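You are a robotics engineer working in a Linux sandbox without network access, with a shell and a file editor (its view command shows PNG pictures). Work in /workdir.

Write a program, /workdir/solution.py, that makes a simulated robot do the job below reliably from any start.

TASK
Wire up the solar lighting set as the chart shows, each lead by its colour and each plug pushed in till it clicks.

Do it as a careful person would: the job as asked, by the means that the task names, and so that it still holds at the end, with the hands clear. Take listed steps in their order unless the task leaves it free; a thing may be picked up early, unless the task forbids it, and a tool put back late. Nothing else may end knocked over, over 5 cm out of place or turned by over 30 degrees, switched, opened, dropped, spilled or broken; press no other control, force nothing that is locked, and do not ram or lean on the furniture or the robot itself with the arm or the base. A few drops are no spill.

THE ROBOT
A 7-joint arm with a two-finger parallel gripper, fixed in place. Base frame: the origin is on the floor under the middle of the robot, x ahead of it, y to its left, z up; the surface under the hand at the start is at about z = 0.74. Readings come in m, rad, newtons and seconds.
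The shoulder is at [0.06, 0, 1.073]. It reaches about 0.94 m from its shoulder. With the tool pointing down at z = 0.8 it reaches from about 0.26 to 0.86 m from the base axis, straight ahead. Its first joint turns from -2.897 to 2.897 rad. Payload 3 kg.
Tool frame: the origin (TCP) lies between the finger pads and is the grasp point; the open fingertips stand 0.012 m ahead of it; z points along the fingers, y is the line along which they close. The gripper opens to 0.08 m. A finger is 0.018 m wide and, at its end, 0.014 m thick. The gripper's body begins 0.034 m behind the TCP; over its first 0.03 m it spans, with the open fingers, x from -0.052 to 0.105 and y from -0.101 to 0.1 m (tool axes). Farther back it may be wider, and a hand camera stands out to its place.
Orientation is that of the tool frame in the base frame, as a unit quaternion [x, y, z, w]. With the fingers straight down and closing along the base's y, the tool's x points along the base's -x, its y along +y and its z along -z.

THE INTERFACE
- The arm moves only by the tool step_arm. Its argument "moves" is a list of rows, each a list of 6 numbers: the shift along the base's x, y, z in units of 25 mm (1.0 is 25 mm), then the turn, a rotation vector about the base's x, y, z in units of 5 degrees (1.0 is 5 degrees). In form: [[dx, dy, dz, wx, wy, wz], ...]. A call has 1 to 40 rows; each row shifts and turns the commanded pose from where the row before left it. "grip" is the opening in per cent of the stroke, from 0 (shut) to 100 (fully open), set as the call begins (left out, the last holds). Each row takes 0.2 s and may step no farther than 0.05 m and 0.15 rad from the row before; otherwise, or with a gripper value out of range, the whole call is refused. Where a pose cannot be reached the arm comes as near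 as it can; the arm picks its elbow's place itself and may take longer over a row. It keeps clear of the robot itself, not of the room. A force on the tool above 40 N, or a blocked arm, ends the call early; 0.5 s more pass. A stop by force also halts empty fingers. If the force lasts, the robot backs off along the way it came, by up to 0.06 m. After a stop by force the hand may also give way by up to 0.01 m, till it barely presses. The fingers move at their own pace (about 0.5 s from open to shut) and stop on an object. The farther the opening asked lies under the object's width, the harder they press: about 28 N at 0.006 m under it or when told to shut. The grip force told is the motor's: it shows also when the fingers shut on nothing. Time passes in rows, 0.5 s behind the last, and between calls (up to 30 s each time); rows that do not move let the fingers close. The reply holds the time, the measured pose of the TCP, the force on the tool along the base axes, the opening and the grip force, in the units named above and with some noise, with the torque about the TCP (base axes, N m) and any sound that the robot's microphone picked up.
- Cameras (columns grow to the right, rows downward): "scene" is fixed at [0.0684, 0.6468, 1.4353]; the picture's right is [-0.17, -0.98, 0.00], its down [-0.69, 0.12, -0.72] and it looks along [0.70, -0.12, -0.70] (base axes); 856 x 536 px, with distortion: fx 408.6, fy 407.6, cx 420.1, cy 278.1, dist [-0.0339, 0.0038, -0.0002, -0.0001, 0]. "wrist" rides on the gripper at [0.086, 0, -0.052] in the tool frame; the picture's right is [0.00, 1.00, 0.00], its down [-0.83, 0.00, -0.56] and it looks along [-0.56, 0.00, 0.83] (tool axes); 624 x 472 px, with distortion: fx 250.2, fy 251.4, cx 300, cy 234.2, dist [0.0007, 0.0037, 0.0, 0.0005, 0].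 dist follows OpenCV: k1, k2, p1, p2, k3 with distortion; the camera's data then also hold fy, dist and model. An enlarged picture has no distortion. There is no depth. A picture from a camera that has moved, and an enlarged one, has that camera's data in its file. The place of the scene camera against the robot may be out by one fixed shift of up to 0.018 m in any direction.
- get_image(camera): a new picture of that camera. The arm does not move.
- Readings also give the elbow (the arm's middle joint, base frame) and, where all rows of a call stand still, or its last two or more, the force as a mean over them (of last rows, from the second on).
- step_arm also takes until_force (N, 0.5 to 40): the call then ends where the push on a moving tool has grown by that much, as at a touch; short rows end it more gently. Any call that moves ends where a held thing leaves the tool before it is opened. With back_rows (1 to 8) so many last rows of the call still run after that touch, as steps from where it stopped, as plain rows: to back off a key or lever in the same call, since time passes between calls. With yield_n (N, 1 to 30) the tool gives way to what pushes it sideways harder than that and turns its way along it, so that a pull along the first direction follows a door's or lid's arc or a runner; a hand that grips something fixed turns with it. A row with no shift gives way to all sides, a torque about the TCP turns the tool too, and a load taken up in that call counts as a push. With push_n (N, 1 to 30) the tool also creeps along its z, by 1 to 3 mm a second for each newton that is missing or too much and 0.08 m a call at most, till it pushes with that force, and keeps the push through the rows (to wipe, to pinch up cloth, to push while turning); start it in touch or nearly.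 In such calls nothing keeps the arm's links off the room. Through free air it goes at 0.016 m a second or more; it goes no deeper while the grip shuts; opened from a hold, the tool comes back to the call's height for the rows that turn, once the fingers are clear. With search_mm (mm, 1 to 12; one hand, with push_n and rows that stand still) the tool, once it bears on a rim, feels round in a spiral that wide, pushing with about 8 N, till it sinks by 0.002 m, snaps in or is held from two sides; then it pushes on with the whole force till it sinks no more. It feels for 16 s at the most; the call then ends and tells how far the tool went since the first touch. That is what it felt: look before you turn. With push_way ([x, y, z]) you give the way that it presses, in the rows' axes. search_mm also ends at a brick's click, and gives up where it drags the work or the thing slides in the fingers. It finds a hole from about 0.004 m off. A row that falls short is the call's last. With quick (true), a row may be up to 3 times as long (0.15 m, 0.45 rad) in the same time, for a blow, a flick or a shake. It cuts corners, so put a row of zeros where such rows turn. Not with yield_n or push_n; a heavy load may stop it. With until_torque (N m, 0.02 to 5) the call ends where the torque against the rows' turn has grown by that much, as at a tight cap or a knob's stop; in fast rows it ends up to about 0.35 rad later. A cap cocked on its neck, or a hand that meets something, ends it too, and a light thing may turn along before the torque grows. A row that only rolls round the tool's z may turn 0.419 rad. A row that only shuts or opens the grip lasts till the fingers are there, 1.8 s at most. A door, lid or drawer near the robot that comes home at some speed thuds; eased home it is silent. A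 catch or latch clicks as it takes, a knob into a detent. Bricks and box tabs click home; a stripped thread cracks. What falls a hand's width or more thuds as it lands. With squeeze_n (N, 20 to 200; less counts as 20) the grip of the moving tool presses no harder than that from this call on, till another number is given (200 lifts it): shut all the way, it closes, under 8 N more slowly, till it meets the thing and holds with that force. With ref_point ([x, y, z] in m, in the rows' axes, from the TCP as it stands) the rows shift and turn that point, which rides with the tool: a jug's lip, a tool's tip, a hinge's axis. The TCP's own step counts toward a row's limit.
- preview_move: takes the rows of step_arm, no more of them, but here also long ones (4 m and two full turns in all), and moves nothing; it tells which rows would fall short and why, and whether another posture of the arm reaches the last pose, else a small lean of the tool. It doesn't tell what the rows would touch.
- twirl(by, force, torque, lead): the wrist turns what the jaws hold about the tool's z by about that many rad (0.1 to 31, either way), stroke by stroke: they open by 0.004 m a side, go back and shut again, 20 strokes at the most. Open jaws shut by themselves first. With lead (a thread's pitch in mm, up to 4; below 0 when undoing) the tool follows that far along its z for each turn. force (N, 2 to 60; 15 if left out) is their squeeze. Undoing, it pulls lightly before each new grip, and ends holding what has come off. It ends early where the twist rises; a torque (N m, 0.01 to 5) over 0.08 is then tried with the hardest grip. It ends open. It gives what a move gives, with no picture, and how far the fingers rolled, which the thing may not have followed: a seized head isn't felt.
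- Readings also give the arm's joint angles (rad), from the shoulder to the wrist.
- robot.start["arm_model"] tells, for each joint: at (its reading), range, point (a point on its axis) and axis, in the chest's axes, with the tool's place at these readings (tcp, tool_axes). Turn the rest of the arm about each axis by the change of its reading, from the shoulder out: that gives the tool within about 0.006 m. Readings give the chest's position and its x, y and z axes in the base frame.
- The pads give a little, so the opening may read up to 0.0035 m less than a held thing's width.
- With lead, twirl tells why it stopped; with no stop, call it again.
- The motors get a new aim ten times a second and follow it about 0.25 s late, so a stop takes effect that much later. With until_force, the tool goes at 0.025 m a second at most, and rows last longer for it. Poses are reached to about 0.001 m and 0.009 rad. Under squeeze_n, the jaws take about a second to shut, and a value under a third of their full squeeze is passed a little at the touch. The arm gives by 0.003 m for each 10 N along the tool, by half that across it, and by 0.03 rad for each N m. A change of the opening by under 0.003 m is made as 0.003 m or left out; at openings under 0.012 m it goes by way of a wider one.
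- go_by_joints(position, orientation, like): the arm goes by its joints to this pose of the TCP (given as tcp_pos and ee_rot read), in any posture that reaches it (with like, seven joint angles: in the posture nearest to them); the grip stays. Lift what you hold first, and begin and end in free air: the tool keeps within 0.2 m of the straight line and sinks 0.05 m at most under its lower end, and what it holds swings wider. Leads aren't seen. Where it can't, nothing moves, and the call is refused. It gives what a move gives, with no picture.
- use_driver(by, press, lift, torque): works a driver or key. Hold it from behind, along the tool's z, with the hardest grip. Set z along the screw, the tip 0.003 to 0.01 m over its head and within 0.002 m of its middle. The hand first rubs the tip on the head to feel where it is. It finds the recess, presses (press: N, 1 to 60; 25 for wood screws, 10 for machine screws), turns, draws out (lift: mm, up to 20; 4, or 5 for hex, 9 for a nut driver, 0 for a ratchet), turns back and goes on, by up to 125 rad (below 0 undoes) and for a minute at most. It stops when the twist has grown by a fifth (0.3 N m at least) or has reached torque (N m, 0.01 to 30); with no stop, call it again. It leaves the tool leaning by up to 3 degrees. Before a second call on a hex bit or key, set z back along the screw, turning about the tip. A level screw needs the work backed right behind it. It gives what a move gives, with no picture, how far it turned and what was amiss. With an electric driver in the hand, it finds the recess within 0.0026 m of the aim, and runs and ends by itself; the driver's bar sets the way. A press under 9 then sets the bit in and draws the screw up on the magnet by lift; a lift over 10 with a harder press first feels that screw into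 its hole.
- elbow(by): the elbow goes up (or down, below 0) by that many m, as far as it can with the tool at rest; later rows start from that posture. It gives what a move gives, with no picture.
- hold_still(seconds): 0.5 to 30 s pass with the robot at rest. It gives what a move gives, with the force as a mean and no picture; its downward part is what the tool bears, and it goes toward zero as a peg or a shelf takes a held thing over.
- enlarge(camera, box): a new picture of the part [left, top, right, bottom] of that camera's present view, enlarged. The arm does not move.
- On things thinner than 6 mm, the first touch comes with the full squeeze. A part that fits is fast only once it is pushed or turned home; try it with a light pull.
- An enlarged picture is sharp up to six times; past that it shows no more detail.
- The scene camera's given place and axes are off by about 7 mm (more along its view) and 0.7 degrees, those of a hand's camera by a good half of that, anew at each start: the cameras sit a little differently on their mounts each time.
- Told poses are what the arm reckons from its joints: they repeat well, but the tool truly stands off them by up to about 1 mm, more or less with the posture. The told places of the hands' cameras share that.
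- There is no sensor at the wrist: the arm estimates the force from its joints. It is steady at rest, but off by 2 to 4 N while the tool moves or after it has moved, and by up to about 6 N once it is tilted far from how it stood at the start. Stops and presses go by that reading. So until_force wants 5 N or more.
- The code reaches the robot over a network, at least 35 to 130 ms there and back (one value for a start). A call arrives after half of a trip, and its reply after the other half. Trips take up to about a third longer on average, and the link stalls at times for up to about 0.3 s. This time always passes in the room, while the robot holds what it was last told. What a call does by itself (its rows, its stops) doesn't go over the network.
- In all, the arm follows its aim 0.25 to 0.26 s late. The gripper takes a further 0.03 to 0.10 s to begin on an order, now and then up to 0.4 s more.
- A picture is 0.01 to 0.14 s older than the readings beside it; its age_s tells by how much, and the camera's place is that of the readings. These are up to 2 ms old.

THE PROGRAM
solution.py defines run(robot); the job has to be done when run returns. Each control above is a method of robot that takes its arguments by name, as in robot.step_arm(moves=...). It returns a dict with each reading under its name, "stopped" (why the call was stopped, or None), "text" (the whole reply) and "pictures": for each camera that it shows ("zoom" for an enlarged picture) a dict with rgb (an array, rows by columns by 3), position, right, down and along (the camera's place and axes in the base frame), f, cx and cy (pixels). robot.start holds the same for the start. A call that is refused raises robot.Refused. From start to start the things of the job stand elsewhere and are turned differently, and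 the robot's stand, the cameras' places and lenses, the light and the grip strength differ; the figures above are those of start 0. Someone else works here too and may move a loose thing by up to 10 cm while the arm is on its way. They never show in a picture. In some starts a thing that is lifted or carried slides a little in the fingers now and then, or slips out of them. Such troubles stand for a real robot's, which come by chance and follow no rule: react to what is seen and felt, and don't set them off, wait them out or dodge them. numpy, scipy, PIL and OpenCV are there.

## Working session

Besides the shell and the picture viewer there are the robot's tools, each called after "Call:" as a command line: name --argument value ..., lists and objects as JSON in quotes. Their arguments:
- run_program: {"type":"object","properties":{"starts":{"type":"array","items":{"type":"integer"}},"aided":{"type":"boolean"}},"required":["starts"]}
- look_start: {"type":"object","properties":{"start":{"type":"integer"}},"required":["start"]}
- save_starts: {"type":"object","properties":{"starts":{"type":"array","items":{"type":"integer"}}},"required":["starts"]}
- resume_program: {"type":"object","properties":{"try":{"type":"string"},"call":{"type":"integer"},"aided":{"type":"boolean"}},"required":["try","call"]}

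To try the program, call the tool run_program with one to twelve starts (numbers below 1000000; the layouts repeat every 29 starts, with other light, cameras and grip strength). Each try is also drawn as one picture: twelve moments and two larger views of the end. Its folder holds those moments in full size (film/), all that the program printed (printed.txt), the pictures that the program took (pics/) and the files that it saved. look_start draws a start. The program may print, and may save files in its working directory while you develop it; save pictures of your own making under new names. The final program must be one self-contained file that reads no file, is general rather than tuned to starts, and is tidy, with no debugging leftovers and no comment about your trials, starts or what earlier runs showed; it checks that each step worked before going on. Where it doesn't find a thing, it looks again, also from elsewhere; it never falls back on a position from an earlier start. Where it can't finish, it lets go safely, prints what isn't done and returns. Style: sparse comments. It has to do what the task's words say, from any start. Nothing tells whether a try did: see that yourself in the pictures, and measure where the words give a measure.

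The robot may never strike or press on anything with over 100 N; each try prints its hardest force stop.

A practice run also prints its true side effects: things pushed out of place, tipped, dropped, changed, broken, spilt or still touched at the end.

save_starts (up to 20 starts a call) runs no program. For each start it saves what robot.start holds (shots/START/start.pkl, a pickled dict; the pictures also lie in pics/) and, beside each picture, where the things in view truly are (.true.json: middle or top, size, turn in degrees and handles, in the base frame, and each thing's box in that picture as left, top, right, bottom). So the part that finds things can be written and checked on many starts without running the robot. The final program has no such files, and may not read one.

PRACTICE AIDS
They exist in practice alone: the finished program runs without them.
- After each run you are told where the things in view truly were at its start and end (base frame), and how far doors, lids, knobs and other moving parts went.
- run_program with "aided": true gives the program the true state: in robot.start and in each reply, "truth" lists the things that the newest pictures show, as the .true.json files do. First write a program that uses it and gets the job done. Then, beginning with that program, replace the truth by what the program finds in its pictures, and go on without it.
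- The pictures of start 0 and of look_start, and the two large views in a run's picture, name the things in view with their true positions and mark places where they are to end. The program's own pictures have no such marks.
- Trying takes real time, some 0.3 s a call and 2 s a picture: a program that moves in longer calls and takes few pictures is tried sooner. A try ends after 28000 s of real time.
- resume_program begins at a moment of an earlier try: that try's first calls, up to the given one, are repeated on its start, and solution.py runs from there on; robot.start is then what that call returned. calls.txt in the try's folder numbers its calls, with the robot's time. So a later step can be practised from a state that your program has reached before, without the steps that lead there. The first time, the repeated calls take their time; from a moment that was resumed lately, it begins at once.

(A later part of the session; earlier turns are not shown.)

View /workdir/tmp/b.png

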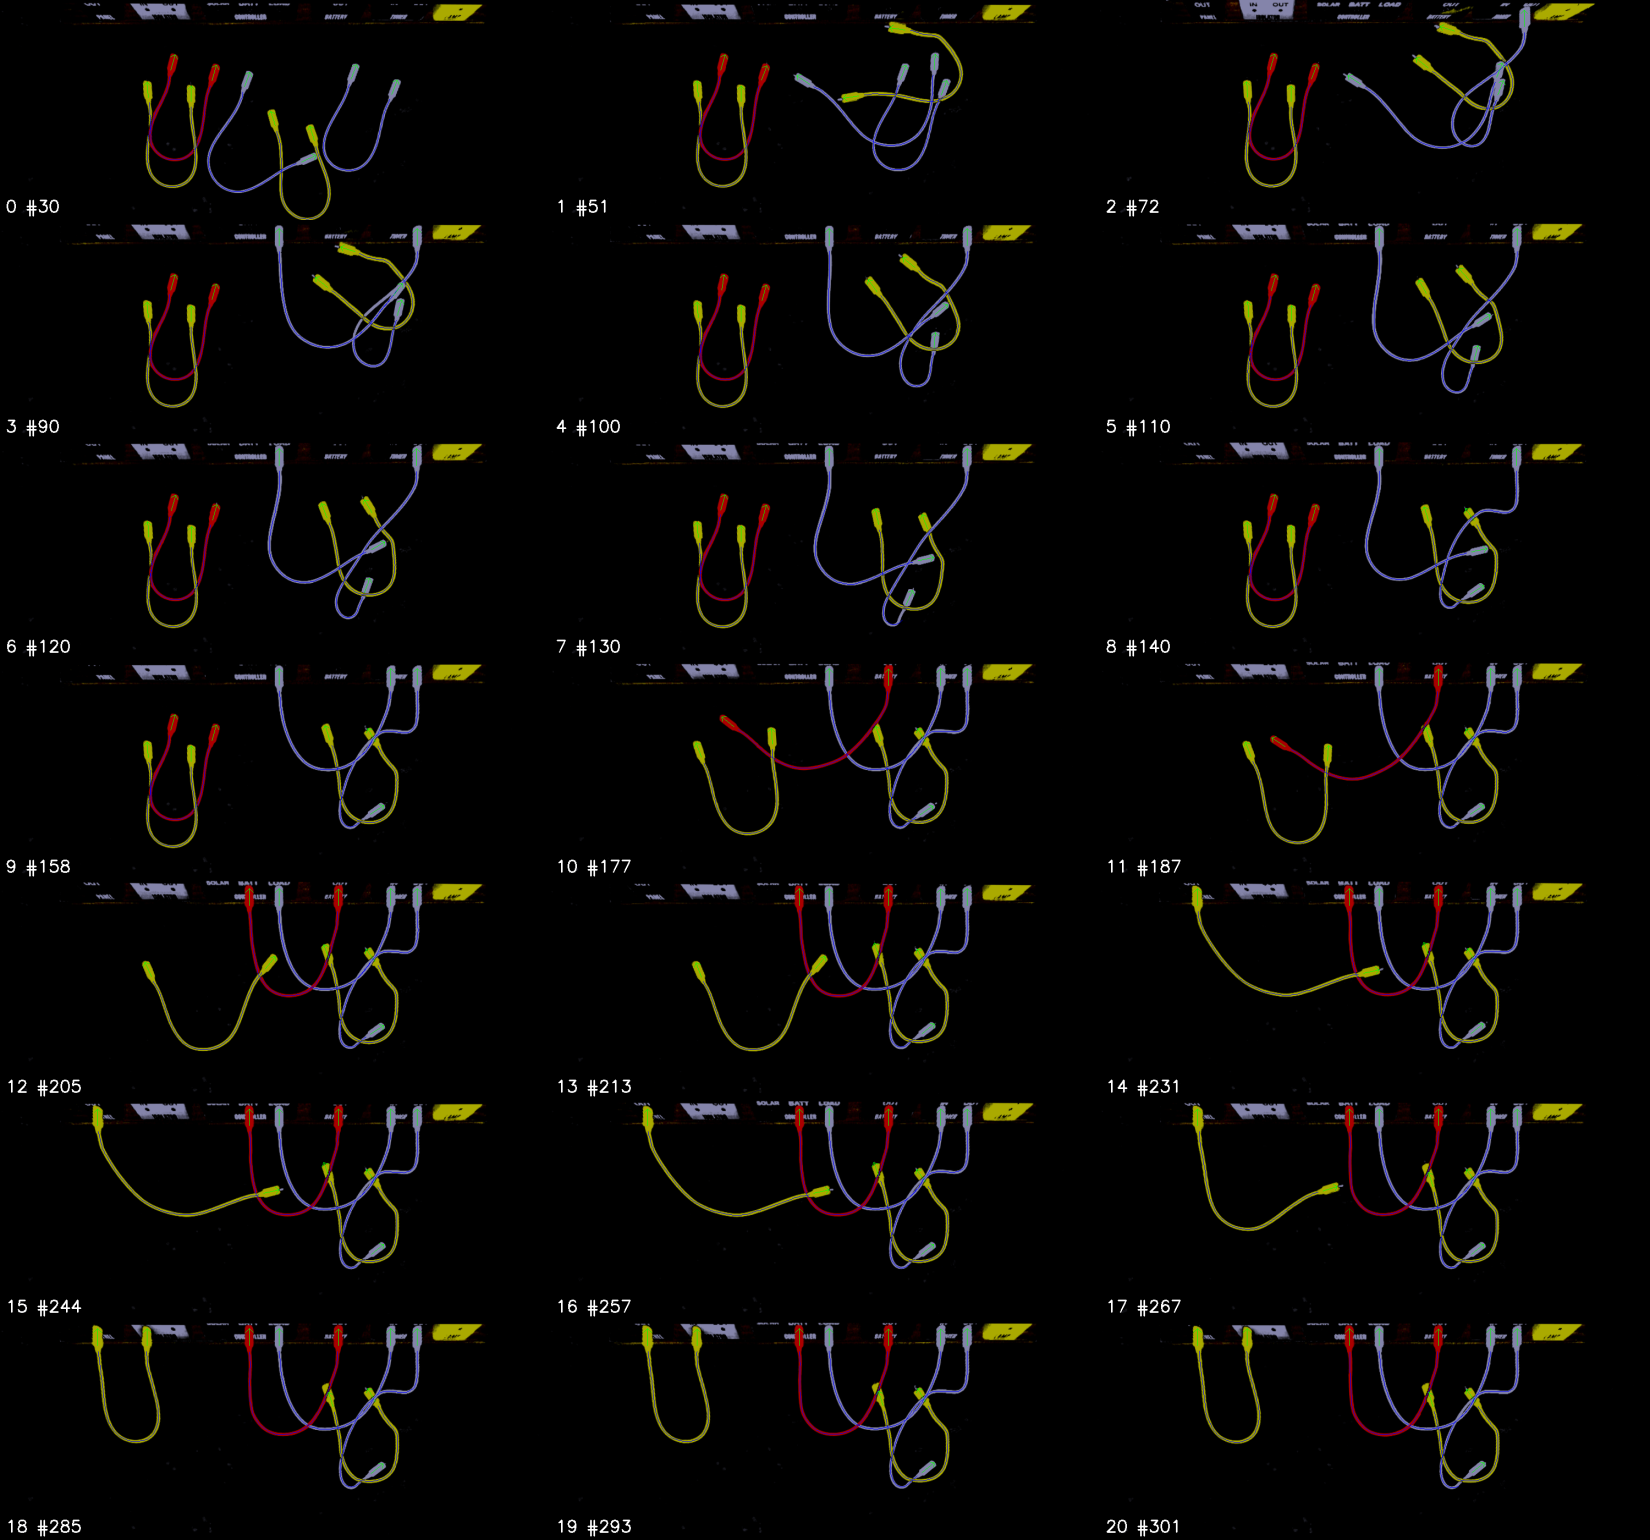

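```bash
cd /workdir && wc -l src/*.py shim.py && cat src/a_base.py src/b_board.py
```

```text
  200 src/a_base.py
  144 src/b_board.py
   71 src/c_chart.py
  248 src/d_leads.py
  151 src/e_room.py
  214 src/f_job.py
   68 shim.py
 1096 total
"""Wires the solar lighting set: reads the chart, then plugs in each lead end by end."""
import itertools

import cv2
import numpy as np
from scipy import ndimage
from scipy.optimize import least_squares
from scipy.spatial.transform import Rotation

TABLE = 0.74
UP = np.array([0.0, 0.0, 1.0])
COLOURS = ("yellow", "red", "white")

# The hand camera in the tool frame; its axes are right, down, along.
CAMERA_AT = np.array([0.086, 0.0, -0.052])
CAMERA_LEAN = np.radians(34.3)
CAMERA_AXES = np.array([[0.0, 1.0, 0.0],
                        [-np.cos(CAMERA_LEAN), 0.0, -np.sin(CAMERA_LEAN)],
                        [-np.sin(CAMERA_LEAN), 0.0, np.cos(CAMERA_LEAN)]])

# The set's parts (m).
SOCKETS = 10
SOCKET_HEIGHT = 0.040
SOCKET_RADIUS = 0.0032
BOARD_LEDGE = 0.003
PLUG_RADIUS = 0.0065
PLUG_BODY = 0.028
PLUG_PIN = 0.009
PLUG_BOOT = 0.010
CABLE_RADIUS = 0.0022
CABLE_LENGTH = 0.355
CABLE_STEP = 0.003


class GiveUp(Exception):
    pass


def heading(yaw):
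    return np.array([np.cos(yaw), np.sin(yaw), 0.0])


def wrap(angle):
    return (angle + np.pi) % (2 * np.pi) - np.pi


def tool_axes(yaw, tilt, roll=0.0):
    """Fingers down, leaning by tilt toward the heading yaw, with the camera behind them."""
    turn = Rotation.from_euler("ZXY", [yaw, roll, -tilt]).as_matrix()
    return turn * np.array([-1.0, 1.0, -1.0])


def pose(position, yaw, tilt, roll=0.0):
    return np.r_[position, yaw, tilt, roll]


def shifted(start, by):
    return np.r_[start[:3] + by, start[3:]]


def camera_pose(target, distance, yaw, elevation, roll=0.0):
    """The tool pose that has the target in the middle of the picture."""
    tilt = np.pi / 2 - CAMERA_LEAN - elevation
    axes = tool_axes(yaw, tilt, roll)
    return pose(target - axes @ (CAMERA_AT + distance * CAMERA_AXES[2]), yaw, tilt, roll)


class Arm:
    """Moves through poses [x, y, z, yaw, tilt, roll] and keeps track of the commanded one."""

    def __init__(self, robot):
        self.robot = robot
        self.aim = np.zeros(6)
        self.sounds = ""
        self.take(robot.start)
        self.aim = self.now.copy()

    def take(self, reply):
        self.reply = reply
        self.tcp = np.array(reply["tcp_pos"], float)
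        self.axes = Rotation.from_quat(reply["ee_rot"]).as_matrix()
        yaw, roll, pitch = Rotation.from_matrix(self.axes * np.array([-1.0, 1.0, -1.0])).as_euler("ZXY")
        self.now = pose(self.tcp, self.aim[3] + wrap(yaw - self.aim[3]), -pitch, roll)
        self.force = np.array(reply["ft_force"], float)
        self.width = reply["gripper_width"]
        self.sounds += str(reply.get("heard", ""))

    def rows(self, poses, speed):
        rows, last = [], self.aim
        for goal in poses:
            change = goal - last
            count = int(max(1, np.ceil(np.linalg.norm(change[:3]) / speed),
                            np.ceil(np.linalg.norm(change[3:]) / 0.12)))
            frames = [tool_axes(*(last + change * i / count)[3:]) for i in range(count + 1)]
            for before, after in zip(frames, frames[1:]):
                turn = Rotation.from_matrix(after @ before.T).as_rotvec()
                rows.append(np.r_[change[:3] / count / 0.025, turn / np.radians(5)].tolist())
            last = goal
        return rows

    def step(self, *poses, speed=0.04, **options):
        """Runs through the poses as commanded; False if the arm was stopped on the way."""
        rows = self.rows(poses, speed)
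        self.aim = poses[-1].copy()
        for first in range(0, len(rows), 40):
            self.take(self.robot.step_arm(moves=rows[first:first + 40], **options))
            if self.reply["stopped"]:
                self.aim = self.now.copy()
                return False
        return True

    def near(self, goal, distance=0.003, angle=0.02):
        return (np.linalg.norm(self.now[:3] - goal[:3]) < distance
                and np.abs(self.now[3:] - goal[3:]).max() < angle)

    def move(self, *poses, **options):
        """A move through free air; True if the last pose was reached."""
        if not self.step(*poses, **options):
            return False
        if not self.near(poses[-1]) and "out of reach" not in self.reply["text"]:
            self.aim = self.now.copy()
            self.step(poses[-1], **options)
        return self.near(poses[-1])

    def reaches(self, *poses):
        rows = self.rows(poses, 0.04)
        if len(rows) > 40:
            rows = self.rows(poses, 0.15)
        return "fall short" not in self.robot.preview_move(moves=rows[:40])["text"]

    def grip(self, opening):
        self.take(self.robot.step_arm(moves=[[0.0] * 6], grip=min(100.0, opening / 0.0008)))

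    def rest(self):
        self.take(self.robot.hold_still(seconds=0.5))


class View:
    """A picture of the hand camera; mount is the camera's place and misturn in its own axes."""

    def __init__(self, picture, tcp, mount):
        self.rgb = picture.get("rgb")
        self.focal = np.array([picture["f"], picture.get("fy", picture["f"])], float)
        self.middle = np.array([picture["cx"], picture["cy"]], float)
        self.told_axes = np.array([picture["right"], picture["down"], picture["along"]], float)
        self.tcp = tcp
        self.remount(mount)

    def remount(self, mount):
        self.place = self.tcp + mount[:3] @ self.told_axes
        self.axes = Rotation.from_rotvec(mount[3:]).as_matrix() @ self.told_axes

    def project(self, points):
        local = (points - self.place) @ self.axes.T
        return local[..., :2] / np.maximum(local[..., 2:], 1e-4) * self.focal + self.middle

    def sees(self, points):
        pixels = self.project(points)
        return ((pixels >= 1) & (pixels <= np.array(self.rgb.shape[1::-1]) - 2)).all(-1)

    def sample(self, points, image=None):
        """The picture's values at a 2D array of points; zero outside it."""
        pixels = np.clip(self.project(points), -9, 9999).astype(np.float32)
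        image = self.rgb if image is None else image
        return cv2.remap(image.astype(np.float32), pixels, None, cv2.INTER_LINEAR)


class Camera:
    def __init__(self, arm):
        self.arm = arm
        picture = arm.robot.start["pictures"]["wrist"]
        self.lens = {key: picture[key] for key in ("f", "cx", "cy")}
        self.size = np.array(picture["rgb"].shape[1::-1])
        self.mount = np.r_[CAMERA_AXES @ CAMERA_AT, np.zeros(3)]
        self.cloth = None

    def look(self, points=None):
        """Takes a picture, enlarged so that the given points just fit into it."""
        robot = self.arm.robot
        if points is None:
            return View(robot.get_image(camera="wrist")["pictures"]["wrist"], self.arm.tcp, self.mount)
        right, down, along = CAMERA_AXES @ self.arm.axes.T
        whole = View(dict(self.lens, right=right, down=down, along=along), self.arm.tcp, self.mount)
        pixels = np.clip(whole.project(np.reshape(points, (-1, 3))), 0, self.size)
        low, high = pixels.min(0), pixels.max(0)
        span = self.size * np.clip(((high - low) / self.size).max(), 1 / 6, 0.9)
        corner = np.clip((low + high - span) / 2, 0, self.size - span)
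        box = [int(round(value)) for value in np.r_[corner, corner + span]]
        return View(robot.enlarge(camera="wrist", box=box)["pictures"]["zoom"], self.arm.tcp, self.mount)


def grid(origin, across, down, columns, rows):
    return origin + np.multiply.outer(columns, across)[None] + np.multiply.outer(rows, down)[:, None]


def cloth_colour(rgb):
    """The colour of the green table top, the reference for all other colours."""
    pixels = rgb.reshape(-1, 3).astype(float)
    green = (pixels[:, 1] > 1.12 * pixels[:, 0]) & (pixels[:, 1] > 1.02 * pixels[:, 2]) & (pixels[:, 1] > 30)
    return np.median(pixels[green], 0) if green.sum() > 500 else None


class Board:
    """The plane of the devices' faces: ahead points into it, left runs along it."""

    def __init__(self, middle, yaw, length):
        self.middle, self.yaw, self.length = np.r_[middle[:2], TABLE], yaw, length
        self.ahead, self.left = heading(yaw), heading(yaw + np.pi / 2)
        self.sockets = None

    def at(self, gap, side, height=0.0):
        return self.middle - gap * self.ahead + side * self.left + height * UP

    def gap(self, points):
        return (self.middle - points) @ self.ahead

    def side(self, points):
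        return (points - self.middle) @ self.left


def is_cloth(tint):
    red, green, blue = np.moveaxis(tint, -1, 0)
    return (green > 0.35) & (np.abs(red - green) < 0.16 * green) & (np.abs(blue - green) < 0.14 * green)


def is_wood(tint):
    red, green, blue = np.moveaxis(tint, -1, 0)
    return (green > 0.3) & (red > 1.4 * green) & (red < 2.3 * green) & (blue < green) & (blue > 0.6 * green)


def spot_board(view):
    """Finds the board by its front edge: cloth before it, wood on it and devices above it."""
    cloth = cloth_colour(view.rgb)
    if cloth is None:
        return None
    tint = view.rgb / cloth
    facing = np.arctan2(view.axes[2, 1], view.axes[2, 0])
    rays = np.array([heading(facing + turn) for turn in np.arange(-1.4, 1.4, 0.005)])
    floor = np.r_[view.place[:2], TABLE] + np.arange(0.1, 1.0, 0.002)[:, None, None] * rays
    seen = view.sample(floor, tint)
    before = ndimage.uniform_filter1d(is_cloth(seen).astype(float), 6, axis=0)
    after = ndimage.uniform_filter1d(is_wood(seen).astype(float), 5, axis=0)
    step = np.roll(before, 5, axis=0) + np.roll(after, -3, axis=0)
    step += 0.1 * np.gradient(seen[..., 0] - seen[..., 1], axis=0)
    edge = floor[(step > 1.4) & (step == ndimage.maximum_filter1d(step, 15, axis=0))]
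    if len(edge) < 40:
        return None
    above = view.sample(edge[None] + SOCKET_HEIGHT * UP, tint)[0]
    edge = edge[~is_wood(above) & above.any(1)]
    if len(edge) < 40:
        return None

    best = []
    for yaw in np.arange(-np.pi / 2, np.pi / 2, 0.005):
        depth = edge @ heading(yaw)
        order = np.sort(depth)
        counts = np.searchsorted(order, order + 0.008) - np.arange(len(order))
        if counts.max() > len(best):
            best = edge[np.abs(depth - order[counts.argmax()] - 0.004) <= 0.0041]
    centre = best.mean(0)
    ahead = np.r_[np.linalg.svd(best[:, :2] - centre[:2], full_matrices=False)[2][1], 0.0]
    ahead *= np.sign(ahead @ centre)
    line = Board(centre + BOARD_LEDGE * ahead, np.arctan2(ahead[1], ahead[0]), 0.0)
    sides = np.sort(line.side(best))
    sides = max(np.split(sides, np.flatnonzero(np.diff(sides) > 0.1) + 1), key=len)
    band = view.sample(grid(line.at(0, 0, SOCKET_HEIGHT), line.left, UP,
                            np.arange(sides[0], sides[-1] + 0.004, 0.004), np.zeros(1)), tint)[0]
    if sides[-1] - sides[0] < 0.2 or is_wood(band).mean() > 0.4:
        return None
    return Board(line.at(0, (sides[0] + sides[-1]) / 2), line.yaw, sides[-1] - sides[0])


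def peaks(score, least, apart):
    """Rows of (column, row, score) of the local maxima, best first, to a fraction of a pixel."""
    found = []
    tops = (score > least) & (score == ndimage.maximum_filter(score, apart))
    for row, column in np.argwhere(tops[1:-1, 1:-1]) + 1:
        place = []
        for low, top, high in (score[row, column - 1:column + 2], score[row - 1:row + 2, column]):
            place.append(0.5 * (low - high) / min(low - 2 * top + high, -1e-9))
        found.append((column + place[0], row + place[1], score[row, column]))
    return np.array(sorted(found, key=lambda peak: -peak[2])).reshape(-1, 3)


def correlate(grey, template, mask):
    margin = len(template) // 2
    score = cv2.matchTemplate(np.pad(grey, margin, "edge").astype(np.float32), template.astype(np.float32),
                              cv2.TM_CCOEFF_NORMED, mask=mask.astype(np.float32))
    return np.nan_to_num(score, posinf=0.0, neginf=0.0)


def spot_sockets(view, board):
    """Points on the face plane where a dark disc with a brighter rim stands on a plain face."""
    pixel, margin = 0.0003, 24
    sides = np.arange(-board.length / 2, board.length / 2, pixel)
    heights = np.arange(-0.026, 0.026, pixel)
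    origin = board.at(0, 0, SOCKET_HEIGHT)
    points = grid(origin, board.left, UP, sides, heights)
    grey = view.sample(points).max(2)
    radius = np.hypot(*np.mgrid[-margin:margin + 1, -margin:margin + 1]) * pixel
    score = np.max([correlate(grey, np.clip((radius - size) / 0.0006 + 0.5, 0, 1), radius < size + 0.0006)
                    for size in SOCKET_RADIUS * np.array([0.9, 1.0, 1.1])], axis=0)
    score[ndimage.minimum_filter(view.sees(points), 2 * margin + 3, mode="constant") == 0] = 0.0
    found = []
    for column, row, _ in peaks(score, 0.7, 31):
        patch = grey[int(row) - margin:int(row) + margin + 1, int(column) - margin:int(column) + margin + 1]
        contrast = np.percentile(patch[radius < 0.0043], 85) - np.median(patch[radius < 0.002])
        if patch[(radius > 0.0052) & (radius < 0.0072)].std() < 0.16 * contrast:
            found.append(origin + (sides[0] + column * pixel) * board.left + (heights[0] + row * pixel) * UP)
    return found


def fit_sockets(sightings, board, mount):
    """Fits the row of sockets and the camera's mount to (view, point) sightings; None if too few."""
    sightings = sorted(sightings, key=lambda sighting: -board.side(sighting[1]))
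    sides = np.array([board.side(point) for _, point in sightings])
    groups = np.split(np.arange(len(sides)), np.flatnonzero(np.diff(sides) < -0.018) + 1)
    groups = [group for group in groups if len(group) >= 2]
    if len(groups) != SOCKETS:
        return None
    marks = [(number, sightings[i][0], sightings[i][0].project(sightings[i][1]))
             for number, group in enumerate(groups) for i in group]
    views = {view for _, view, _ in marks}

    def unpack(values):
        plane = Board(board.at(values[6], 0), board.yaw + values[7], board.length)
        plane.sockets = np.array([plane.at(gap, side, SOCKET_HEIGHT + values[8] + height)
                                  for gap, side, height in values[9:].reshape(-1, 3)])
        for view in views:
            view.remount(values[:6])
        return plane

    def misses(values):
        sockets = unpack(values).sockets
        return np.array([(view.project(sockets[number]) - pixel) / view.focal
                         * np.linalg.norm(sockets[number] - view.place) for number, view, pixel in marks])

    first = np.r_[mount, 0, 0, 0, np.ravel([(0, sides[group].mean(), 0) for group in groups])]
    spread = np.r_[[0.01] * 3, [0.02] * 3, 0.05, 0.1, 0.001, [0.0003, 1.0, 0.0003] * SOCKETS]
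    values = least_squares(lambda values: np.r_[misses(values).ravel() / 0.0002, (values - first) / spread],
                           first, loss="soft_l1", x_scale=0.001).x
    good = np.linalg.norm(misses(values), axis=1) < 0.0008
    counts = np.bincount([number for number, _, _ in marks], good)
    return (unpack(values), values[:6]) if counts.min() >= 2 and good.mean() > 0.8 else None
```

```bash
cd /workdir && cat src/c_chart.py src/d_leads.py
```

```text
def spot_dots(grey):
    """The chart's row of terminal dots, from left to right."""
    down, across = np.mgrid[-13:14, -13:14]
    radius = np.hypot(down, across)
    score = np.max([correlate(grey, np.clip(radius - size + 0.5, 0, 1),
                              (radius < size + 4) & ((down < 0) | (np.abs(across) > 0.85 * size) & (down < size)))
                    for size in (5.0, 6.0, 7.0, 8.0)], axis=0)
    dots = peaks(score, 0.75, 15)[:40]
    best = np.zeros((0, 3))
    for first, second in itertools.combinations(dots[:, :2], 2):
        run, rise = second - first
        if abs(run) > 100 and abs(rise) < 0.2 * abs(run):
            row = dots[np.abs(dots[:, 1] - first[1] - (dots[:, 0] - first[0]) * rise / run) < 2.5]
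            best = row if row[:, 2].sum() > best[:, 2].sum() else best
    return best[np.argsort(best[:, 0]), :2] if len(best) == SOCKETS else None


def pairings(items):
    if not items:
        yield []
    for other in items[1:]:
        for rest in pairings([item for item in items[1:] if item != other]):
            yield [(items[0], other)] + rest


def read_chart(view):
    """The wires as (colour, socket, socket), with the sockets counted from the left; None if unclear."""
    rgb = view.rgb[::-1, ::-1].astype(np.float32)
    tone = rgb / np.maximum(cv2.blur(cv2.dilate(cv2.blur(rgb, (3, 3)), np.ones((25, 25))), (15, 15)), 1)
    dots = spot_dots(tone[..., 0])
    if dots is None:
        return None
    width = np.linalg.norm(dots[-1] - dots[0]) / 95
    along = (dots[-1] - dots[0]) / np.linalg.norm(dots[-1] - dots[0])

    def tones(points, channel=0):
        return ndimage.map_coordinates(tone[..., channel], np.moveaxis(points, -1, 0)[::-1], order=1, mode="nearest")

    def outlined(points, direction):
        reach = np.multiply.outer(np.linspace(0.6, 1.5, 7) * width, [-direction[1], direction[0]])[:, None]
        darkest = np.maximum(tones(points + reach).min(0), tones(points - reach).min(0))
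        return np.clip((tones(points) - darkest) / 0.2, 0, 1)

    steps = np.arange(2 * width, 40 * width)[:, None]
    corners, colours = [], []
    for dot in dots:
        legs = []
        for angle in np.arctan2(along[1], along[0]) + np.pi / 2 + np.arange(-0.3, 0.3, 0.01):
            points = dot + steps * heading(angle)[:2]
            gain = np.cumsum(outlined(points, heading(angle)) * tones(points) - 0.4)
            legs.append((gain.max(), points[:gain.argmax() + 1], heading(angle)[:2]))
        _, points, direction = max(legs, key=lambda leg: leg[0])
        corners.append(points[-1] + width * direction)
        red, green, blue = (np.median(tones(points, channel)) for channel in range(3))
        colours.append("red" if green < 0.55 * red else "yellow" if blue < 0.65 * red else "white")

    joined = {}
    for first, second in itertools.combinations(range(SOCKETS), 2):
        run = corners[second] - corners[first]
        length = np.linalg.norm(run)
        line = corners[first] + np.linspace(1.5 * width, length - 1.5 * width, 60)[:, None] * run / length
        level = abs(run[1] * along[0] - run[0] * along[1]) < 3 * width
        fill = max(outlined(line + np.linspace([0, left], [0, right], 60), along).mean()
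                   for left, right in itertools.product(np.linspace(-width, width, 7), repeat=2))
        joined[first, second] = fill if level and colours[first] == colours[second] else 0.0
    wires = max(pairings(list(range(SOCKETS))), key=lambda pairs: sum(joined[pair] for pair in pairs))
    if min(joined[pair] for pair in wires) < 0.55:
        return None
    return [(colours[first], first, second) for first, second in wires]


def ramp(values, low, high):
    return np.clip((values - low) / (high - low), 0.0, 1.0)


def tint_of(view, cloth):
    """The picture's colours over the cloth's, with uneven light evened out."""
    tint = (view.rgb / cloth).astype(np.float32)
    weight = is_cloth(cv2.blur(tint, (3, 3))).astype(np.float32)
    light = (cv2.blur(tint[..., 1] * weight, (91, 91)) + 0.01) / (cv2.blur(weight, (91, 91)) + 0.01)
    return tint / light[..., None]


def colour_shares(tint):
    """How well each pixel matches each lead colour, from 0 to 1."""
    red, green, blue = np.moveaxis(tint, -1, 0)
    warmth, blueness = red / np.maximum(green, 0.05), blue / np.maximum(green, 0.05)
    return {
        "yellow": ramp(blueness, 0.82, 0.66) * ramp(warmth, 1.1, 1.25) * ramp(warmth, 2.3, 2.0) * ramp(red, 0.8, 1.2),
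        "red": ramp(warmth, 1.6, 2.3) * ramp(blueness, 0.65, 0.85) * ramp(red, 0.5, 0.8),
        "white": ramp(blueness, 0.96, 1.06) * ramp(warmth, 1.08, 1.18) * ramp(warmth, 1.9, 1.6) * ramp(green, 1.0, 1.4),
    }


class Plug:
    """front is the middle of the body's front face; socket is set while the plug is seated."""

    def __init__(self, colour, front, yaw, pitch=0.0, socket=None):
        self.colour, self.front, self.yaw, self.pitch, self.socket = colour, front, yaw, pitch, socket
        self.axis = np.cos(pitch) * heading(yaw) + np.sin(pitch) * UP
        self.left = heading(yaw + np.pi / 2)
        self.mate, self.cable, self.doubt = None, None, 0.0

    def at(self, back, side=0.0):
        return self.front - np.multiply.outer(back, self.axis) + np.multiply.outer(side, self.left)

    def patch(self, backs, sides):
        return self.at(*np.meshgrid(backs, sides)).reshape(-1, 3)

    def beads(self):
        """The plug as rows of (x, y, z, radius)."""
        backs = np.array([-0.007, -0.002, 0.005, 0.011, 0.017, 0.023, 0.031, 0.036])
        return np.c_[self.at(backs), np.where((backs > 0) & (backs < PLUG_BODY), PLUG_RADIUS, 0.0035)]


def cable_heights(count, first_seated, last_seated):
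    """A cable slopes down from a seated plug until it lies on the table."""
    slope = SOCKET_HEIGHT - 0.255 * CABLE_STEP * np.arange(count)
    return TABLE + np.maximum(np.maximum(slope * first_seated, slope[::-1] * last_seated), CABLE_RADIUS)


class Plan:
    """The table before the board as seen from above, with a layer for each lead colour."""
    PIXEL = 0.001
    NO_LINK = 30.0

    def __init__(self, views, board, cloth):
        self.eye = views[0].place
        self.origin = board.at(-0.04, -0.66, PLUG_RADIUS)
        self.frame = np.array([-board.ahead, board.left])
        points = grid(self.origin, board.left, -board.ahead, np.arange(1320) * self.PIXEL, np.arange(640) * self.PIXEL)
        self.layers = {colour: np.zeros(points.shape[:2], np.float32) for colour in COLOURS}
        for view in views:
            for colour, share in colour_shares(tint_of(view, cloth)).items():
                self.layers[colour] = np.maximum(self.layers[colour], view.sample(points, share))
        self.filled = np.minimum(sum(self.layers.values()), 1.0)
        self.unseen = ~np.any([view.sees(points) for view in views], axis=0)
        self.before_board = board.gap(points) > 0.008

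    def along_rays(self, points, heights):
        rays = points - self.eye
        return self.eye + rays * ((heights - self.eye[2]) / rays[..., 2])[..., None]

    def flatten(self, points):
        """Where points above or below the plan's level appear on it."""
        return self.along_rays(points, self.origin[2])

    def read(self, layer, points):
        cells = (points - self.origin) @ self.frame.T / self.PIXEL
        return ndimage.map_coordinates(layer, np.moveaxis(cells, -1, 0), order=1)

    def shows(self, plug):
        body = plug.patch(np.arange(0.014, 0.034, 0.002), [-0.003, 0.0, 0.003])
        return self.read(self.layers[plug.colour], self.flatten(body)).mean() > 0.45

    def plugs(self, colour, count):
        """The likeliest loose plugs: a wide body with a boot behind it and nothing ahead of it."""
        own = self.layers[colour]
        seen = 0.45 * own + 0.55 * self.filled
        wide = cv2.distanceTransform(((seen > 0.3) & self.before_board).astype(np.uint8), cv2.DIST_L2, 3) > 4
        cells = np.argwhere(wide & (cv2.blur(own, (15, 15)) > 0.25))
        middles = self.origin + cells[cells.sum(1) % 2 == 0] @ self.frame * self.PIXEL
        if not len(middles):
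            return []
        yaws = np.arange(-np.pi, np.pi, 0.09)
        scores = []
        for yaw in yaws:
            model = Plug(colour, PLUG_BODY / 2 * heading(yaw), yaw)
            parts = ((1.0, seen, model.patch(np.linspace(0.001, 0.026, 8), [-0.0052, -0.002, 0.002, 0.0052])),
                     (0.3, seen, model.patch(np.linspace(0.031, 0.042, 4), [-0.0015, 0.0015])),
                     (-0.3, own, model.patch([-0.004, -0.006], [-0.004, 0.0, 0.004])),
                     (-0.2, own, model.patch([0.033, 0.037], [-0.0065, 0.0065])),
                     (-0.3, own, model.patch(np.linspace(0.002, 0.026, 4), [-0.0095, 0.0095])))
            scores.append(sum(weight * self.read(layer, middles[:, None] + part).mean(1)
                              for weight, layer, part in parts))
        scores = np.array(scores)
        found = []
        while len(found) < count and scores.max() > 0.75:
            turn, cell = np.unravel_index(scores.argmax(), scores.shape)
            plug = Plug(colour, middles[cell] + PLUG_BODY / 2 * heading(yaws[turn]), yaws[turn])
            plug.doubt = 20 * (1.3 - scores.max())
            found.append(plug)
            offsets = middles - middles[cell]
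            scores[:, (np.abs(offsets @ plug.axis) < 0.026) & (np.abs(offsets @ plug.left) < 0.009)] = 0
        return found

    def tail(self, plug):
        end, before = self.flatten(plug.at(np.array([PLUG_BODY + PLUG_BOOT, PLUG_BODY])))
        return end, np.arctan2(*(end - before)[1::-1])

    def trace(self, plug, others):
        """Follows the cable from a plug by a beam search.

        Gives (cost, path) for ending at each of the others and, last, for ending wherever it leads.
        """
        turns = np.linspace(-0.24, 0.24, 9)
        match = cv2.GaussianBlur(0.3 * self.layers[plug.colour] + 0.7 * self.filled, (0, 0), 1.2)
        match[self.unseen] = 0.6
        place, yaw = self.tail(plug)
        paths = (place + np.multiply.outer(np.linspace(-0.003, 0.003, 5), plug.left))[:, None]
        yaws, costs = np.full(5, yaw), np.zeros(5)
        goals = [self.tail(other) for other in others]
        best = [(np.inf, None)] * (len(others) + 1)
        for count in range(1, int(1.15 * CABLE_LENGTH / CABLE_STEP)):
            yaws = (yaws[:, None] + turns).ravel()
            parents = np.arange(len(yaws)) // len(turns)
            places = paths[parents, -1] + CABLE_STEP * np.c_[np.cos(yaws), np.sin(yaws), np.zeros(len(yaws))]
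            costs = (costs[:, None] + 6.0 * turns ** 2).ravel() + 0.8 - self.read(match, places)
            order = np.argsort(costs)
            cells = np.round(np.c_[places[order, :2] / 0.002, yaws[order] / 0.15]) @ [1e7, 1e3, 1]
            keep = order[np.sort(np.unique(cells, return_index=True)[1])[:200]]
            yaws, costs = yaws[keep], costs[keep]
            paths = np.concatenate([paths[parents[keep]], places[keep, None]], axis=1)
            for number, (goal, goal_yaw) in enumerate(goals):
                total = (costs + np.linalg.norm(paths[:, -1] - goal, axis=1) / 0.002
                         + 6.0 * wrap(yaws - goal_yaw + np.pi) ** 2 + ((count * CABLE_STEP - CABLE_LENGTH) / 0.025) ** 2)
                if total.min() < best[number][0]:
                    best[number] = total.min(), paths[total.argmin()]
            if count == int(CABLE_LENGTH / CABLE_STEP):
                best[-1] = costs[0] + 22.0, paths[0]
        return best

    def leads(self, colour, wires, seated):
        """The plugs of one colour, each with its mate and cable; fewer if a lead can't be made out."""
        ends = seated + self.plugs(colour, 2 * len(wires) - len(seated) + 1)
        links = {}
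        for first, plug in enumerate(ends):
            *closed, (cost, path) = self.trace(plug, ends[first + 1:])
            links[first, -1 - first] = cost + plug.doubt, path
            for second, (cost, path) in enumerate(closed, first + 1):
                sockets = plug.socket, ends[second].socket
                if sockets[1] is None or tuple(sorted(sockets)) in wires:
                    links[first, second] = cost + plug.doubt + ends[second].doubt, path
        good = [pair for pair in links if links[pair][0] < self.NO_LINK]
        choices = [pairs for count in range(len(wires) + 1) for pairs in itertools.combinations(good, count)
                   if len(set(np.ravel(pairs))) == 2 * count]
        chosen = min(choices, key=lambda pairs: sum(links[pair][0] - self.NO_LINK - 10 * (pair[0] < len(seated))
                                                    - 10 * (0 <= pair[1] < len(seated)) for pair in pairs))
        plugs = []
        for first, second in chosen:
            plug, path = ends[first], links[first, second][1]
            if second >= 0:
                mate = ends[second]
            else:
                yaw = np.arctan2(*(path[-1] - path[-5])[1::-1])
                mate = Plug(colour, path[-1] + (PLUG_BODY + PLUG_BOOT) * heading(yaw), yaw)
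                mate.doubt = self.NO_LINK
            plug.mate, mate.mate = mate, plug
            plug.cable = self.along_rays(path, cable_heights(len(path), plug.socket is not None, mate.socket is not None))
            mate.cable = plug.cable[::-1]
            plugs += [plug, mate]
        return plugs


def body_points(plug, places, radius):
    """places are rows of (back, left, up), the last two in radii."""
    return plug.at(places[:, 0], radius * places[:, 1]) + radius * places[:, 2:] * np.cross(plug.axis, plug.left)


def outline(plug, view):
    """Places on the outline of the plug's body as the view shows it, and its normals in the picture."""
    angles = np.linspace(0, 2 * np.pi, 36, endpoint=False)
    rims = np.array([(back, np.cos(angle), np.sin(angle)) for back in (0.0, PLUG_BODY) for angle in angles])
    pixels = view.project(body_points(plug, rims, PLUG_RADIUS))
    scale = view.focal[0] / np.linalg.norm(plug.front - view.place)
    hull = cv2.convexHull(pixels.astype(np.float32), returnPoints=False).ravel()
    places, normals = [], []
    for first, second in zip(hull, np.roll(hull, -1)):
        run = pixels[second] - pixels[first]
        normal = np.array([run[1], -run[0]]) / np.linalg.norm(run)
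        count = max(1, int(np.linalg.norm(run) / scale / 0.001))
        for share in (np.arange(count) + 0.5) / count:
            places.append(rims[first] + share * (rims[second] - rims[first]))
            normals.append(normal * np.sign(normal @ (pixels[first] - pixels.mean(0))))
    places, normals = np.array(places), np.array(normals)
    points = body_points(plug, places, PLUG_RADIUS)
    boot = view.project(plug.at(PLUG_BODY + np.linspace(0.0, 0.015, 8)))
    keep = view.sees(points) & (np.linalg.norm(view.project(points)[:, None] - boot, axis=2).min(1) > 0.005 * scale)
    return places[keep], normals[keep], scale


def fit_plug(plug, views, cloth, spread):
    """Fits the plug's outline to the views; spread is the doubt (back, left, up, yaw, pitch) beforehand.

    Gives the fitted plug and the share of its outline that lies on an edge of its colour.
    """
    shares = [cv2.GaussianBlur(colour_shares(tint_of(view, cloth))[plug.colour], (0, 0), 1.0) for view in views]

    def varied(values):
        middle = plug.at(PLUG_BODY / 2 + values[0], values[1]) + values[2] * UP
        moved = Plug(plug.colour, middle, plug.yaw + values[3], plug.pitch + values[4], plug.socket)
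        moved.front = moved.at(-PLUG_BODY / 2)
        return moved

    def misses(values, edges):
        return np.concatenate([((view.project(body_points(varied(values), places, PLUG_RADIUS + values[5])) - found)
                                * normals).sum(1) / scale for view, places, normals, found, scale in edges])

    values, doubt = np.zeros(6), np.r_[spread, 0.0002]
    for reach in (0.005, 0.003, 0.0015, 0.001):
        edges, total = [], 0
        for view, share in zip(views, shares):
            places, normals, scale = outline(varied(values), view)
            steps = np.arange(-reach * scale, reach * scale, 0.25)
            lines = (view.project(body_points(varied(values), places, PLUG_RADIUS))[:, None]
                     + steps[:, None] * normals[:, None])
            profile = ndimage.map_coordinates(share, np.moveaxis(lines, -1, 0)[::-1], order=1, mode="nearest")
            fall = -ndimage.gaussian_filter1d(profile, 4.0, axis=1, order=1)
            best = (fall * (1 - 0.3 * (steps / steps[0]) ** 2)).argmax(1)
            clear = fall.max(1) > 0.02
            edges.append((view, places[clear], normals[clear], lines[np.arange(len(best)), best][clear], scale))
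            total += len(places)
        if sum(len(edge[1]) for edge in edges) < 12:
            return plug, 0.0
        values = least_squares(lambda values: np.r_[misses(values, edges) / (0.2 * reach), 0.7 * values / doubt],
                               values, loss="soft_l1", x_scale=doubt).x
    return varied(values), (np.abs(misses(values, edges)) < 0.0005).sum() / total
```

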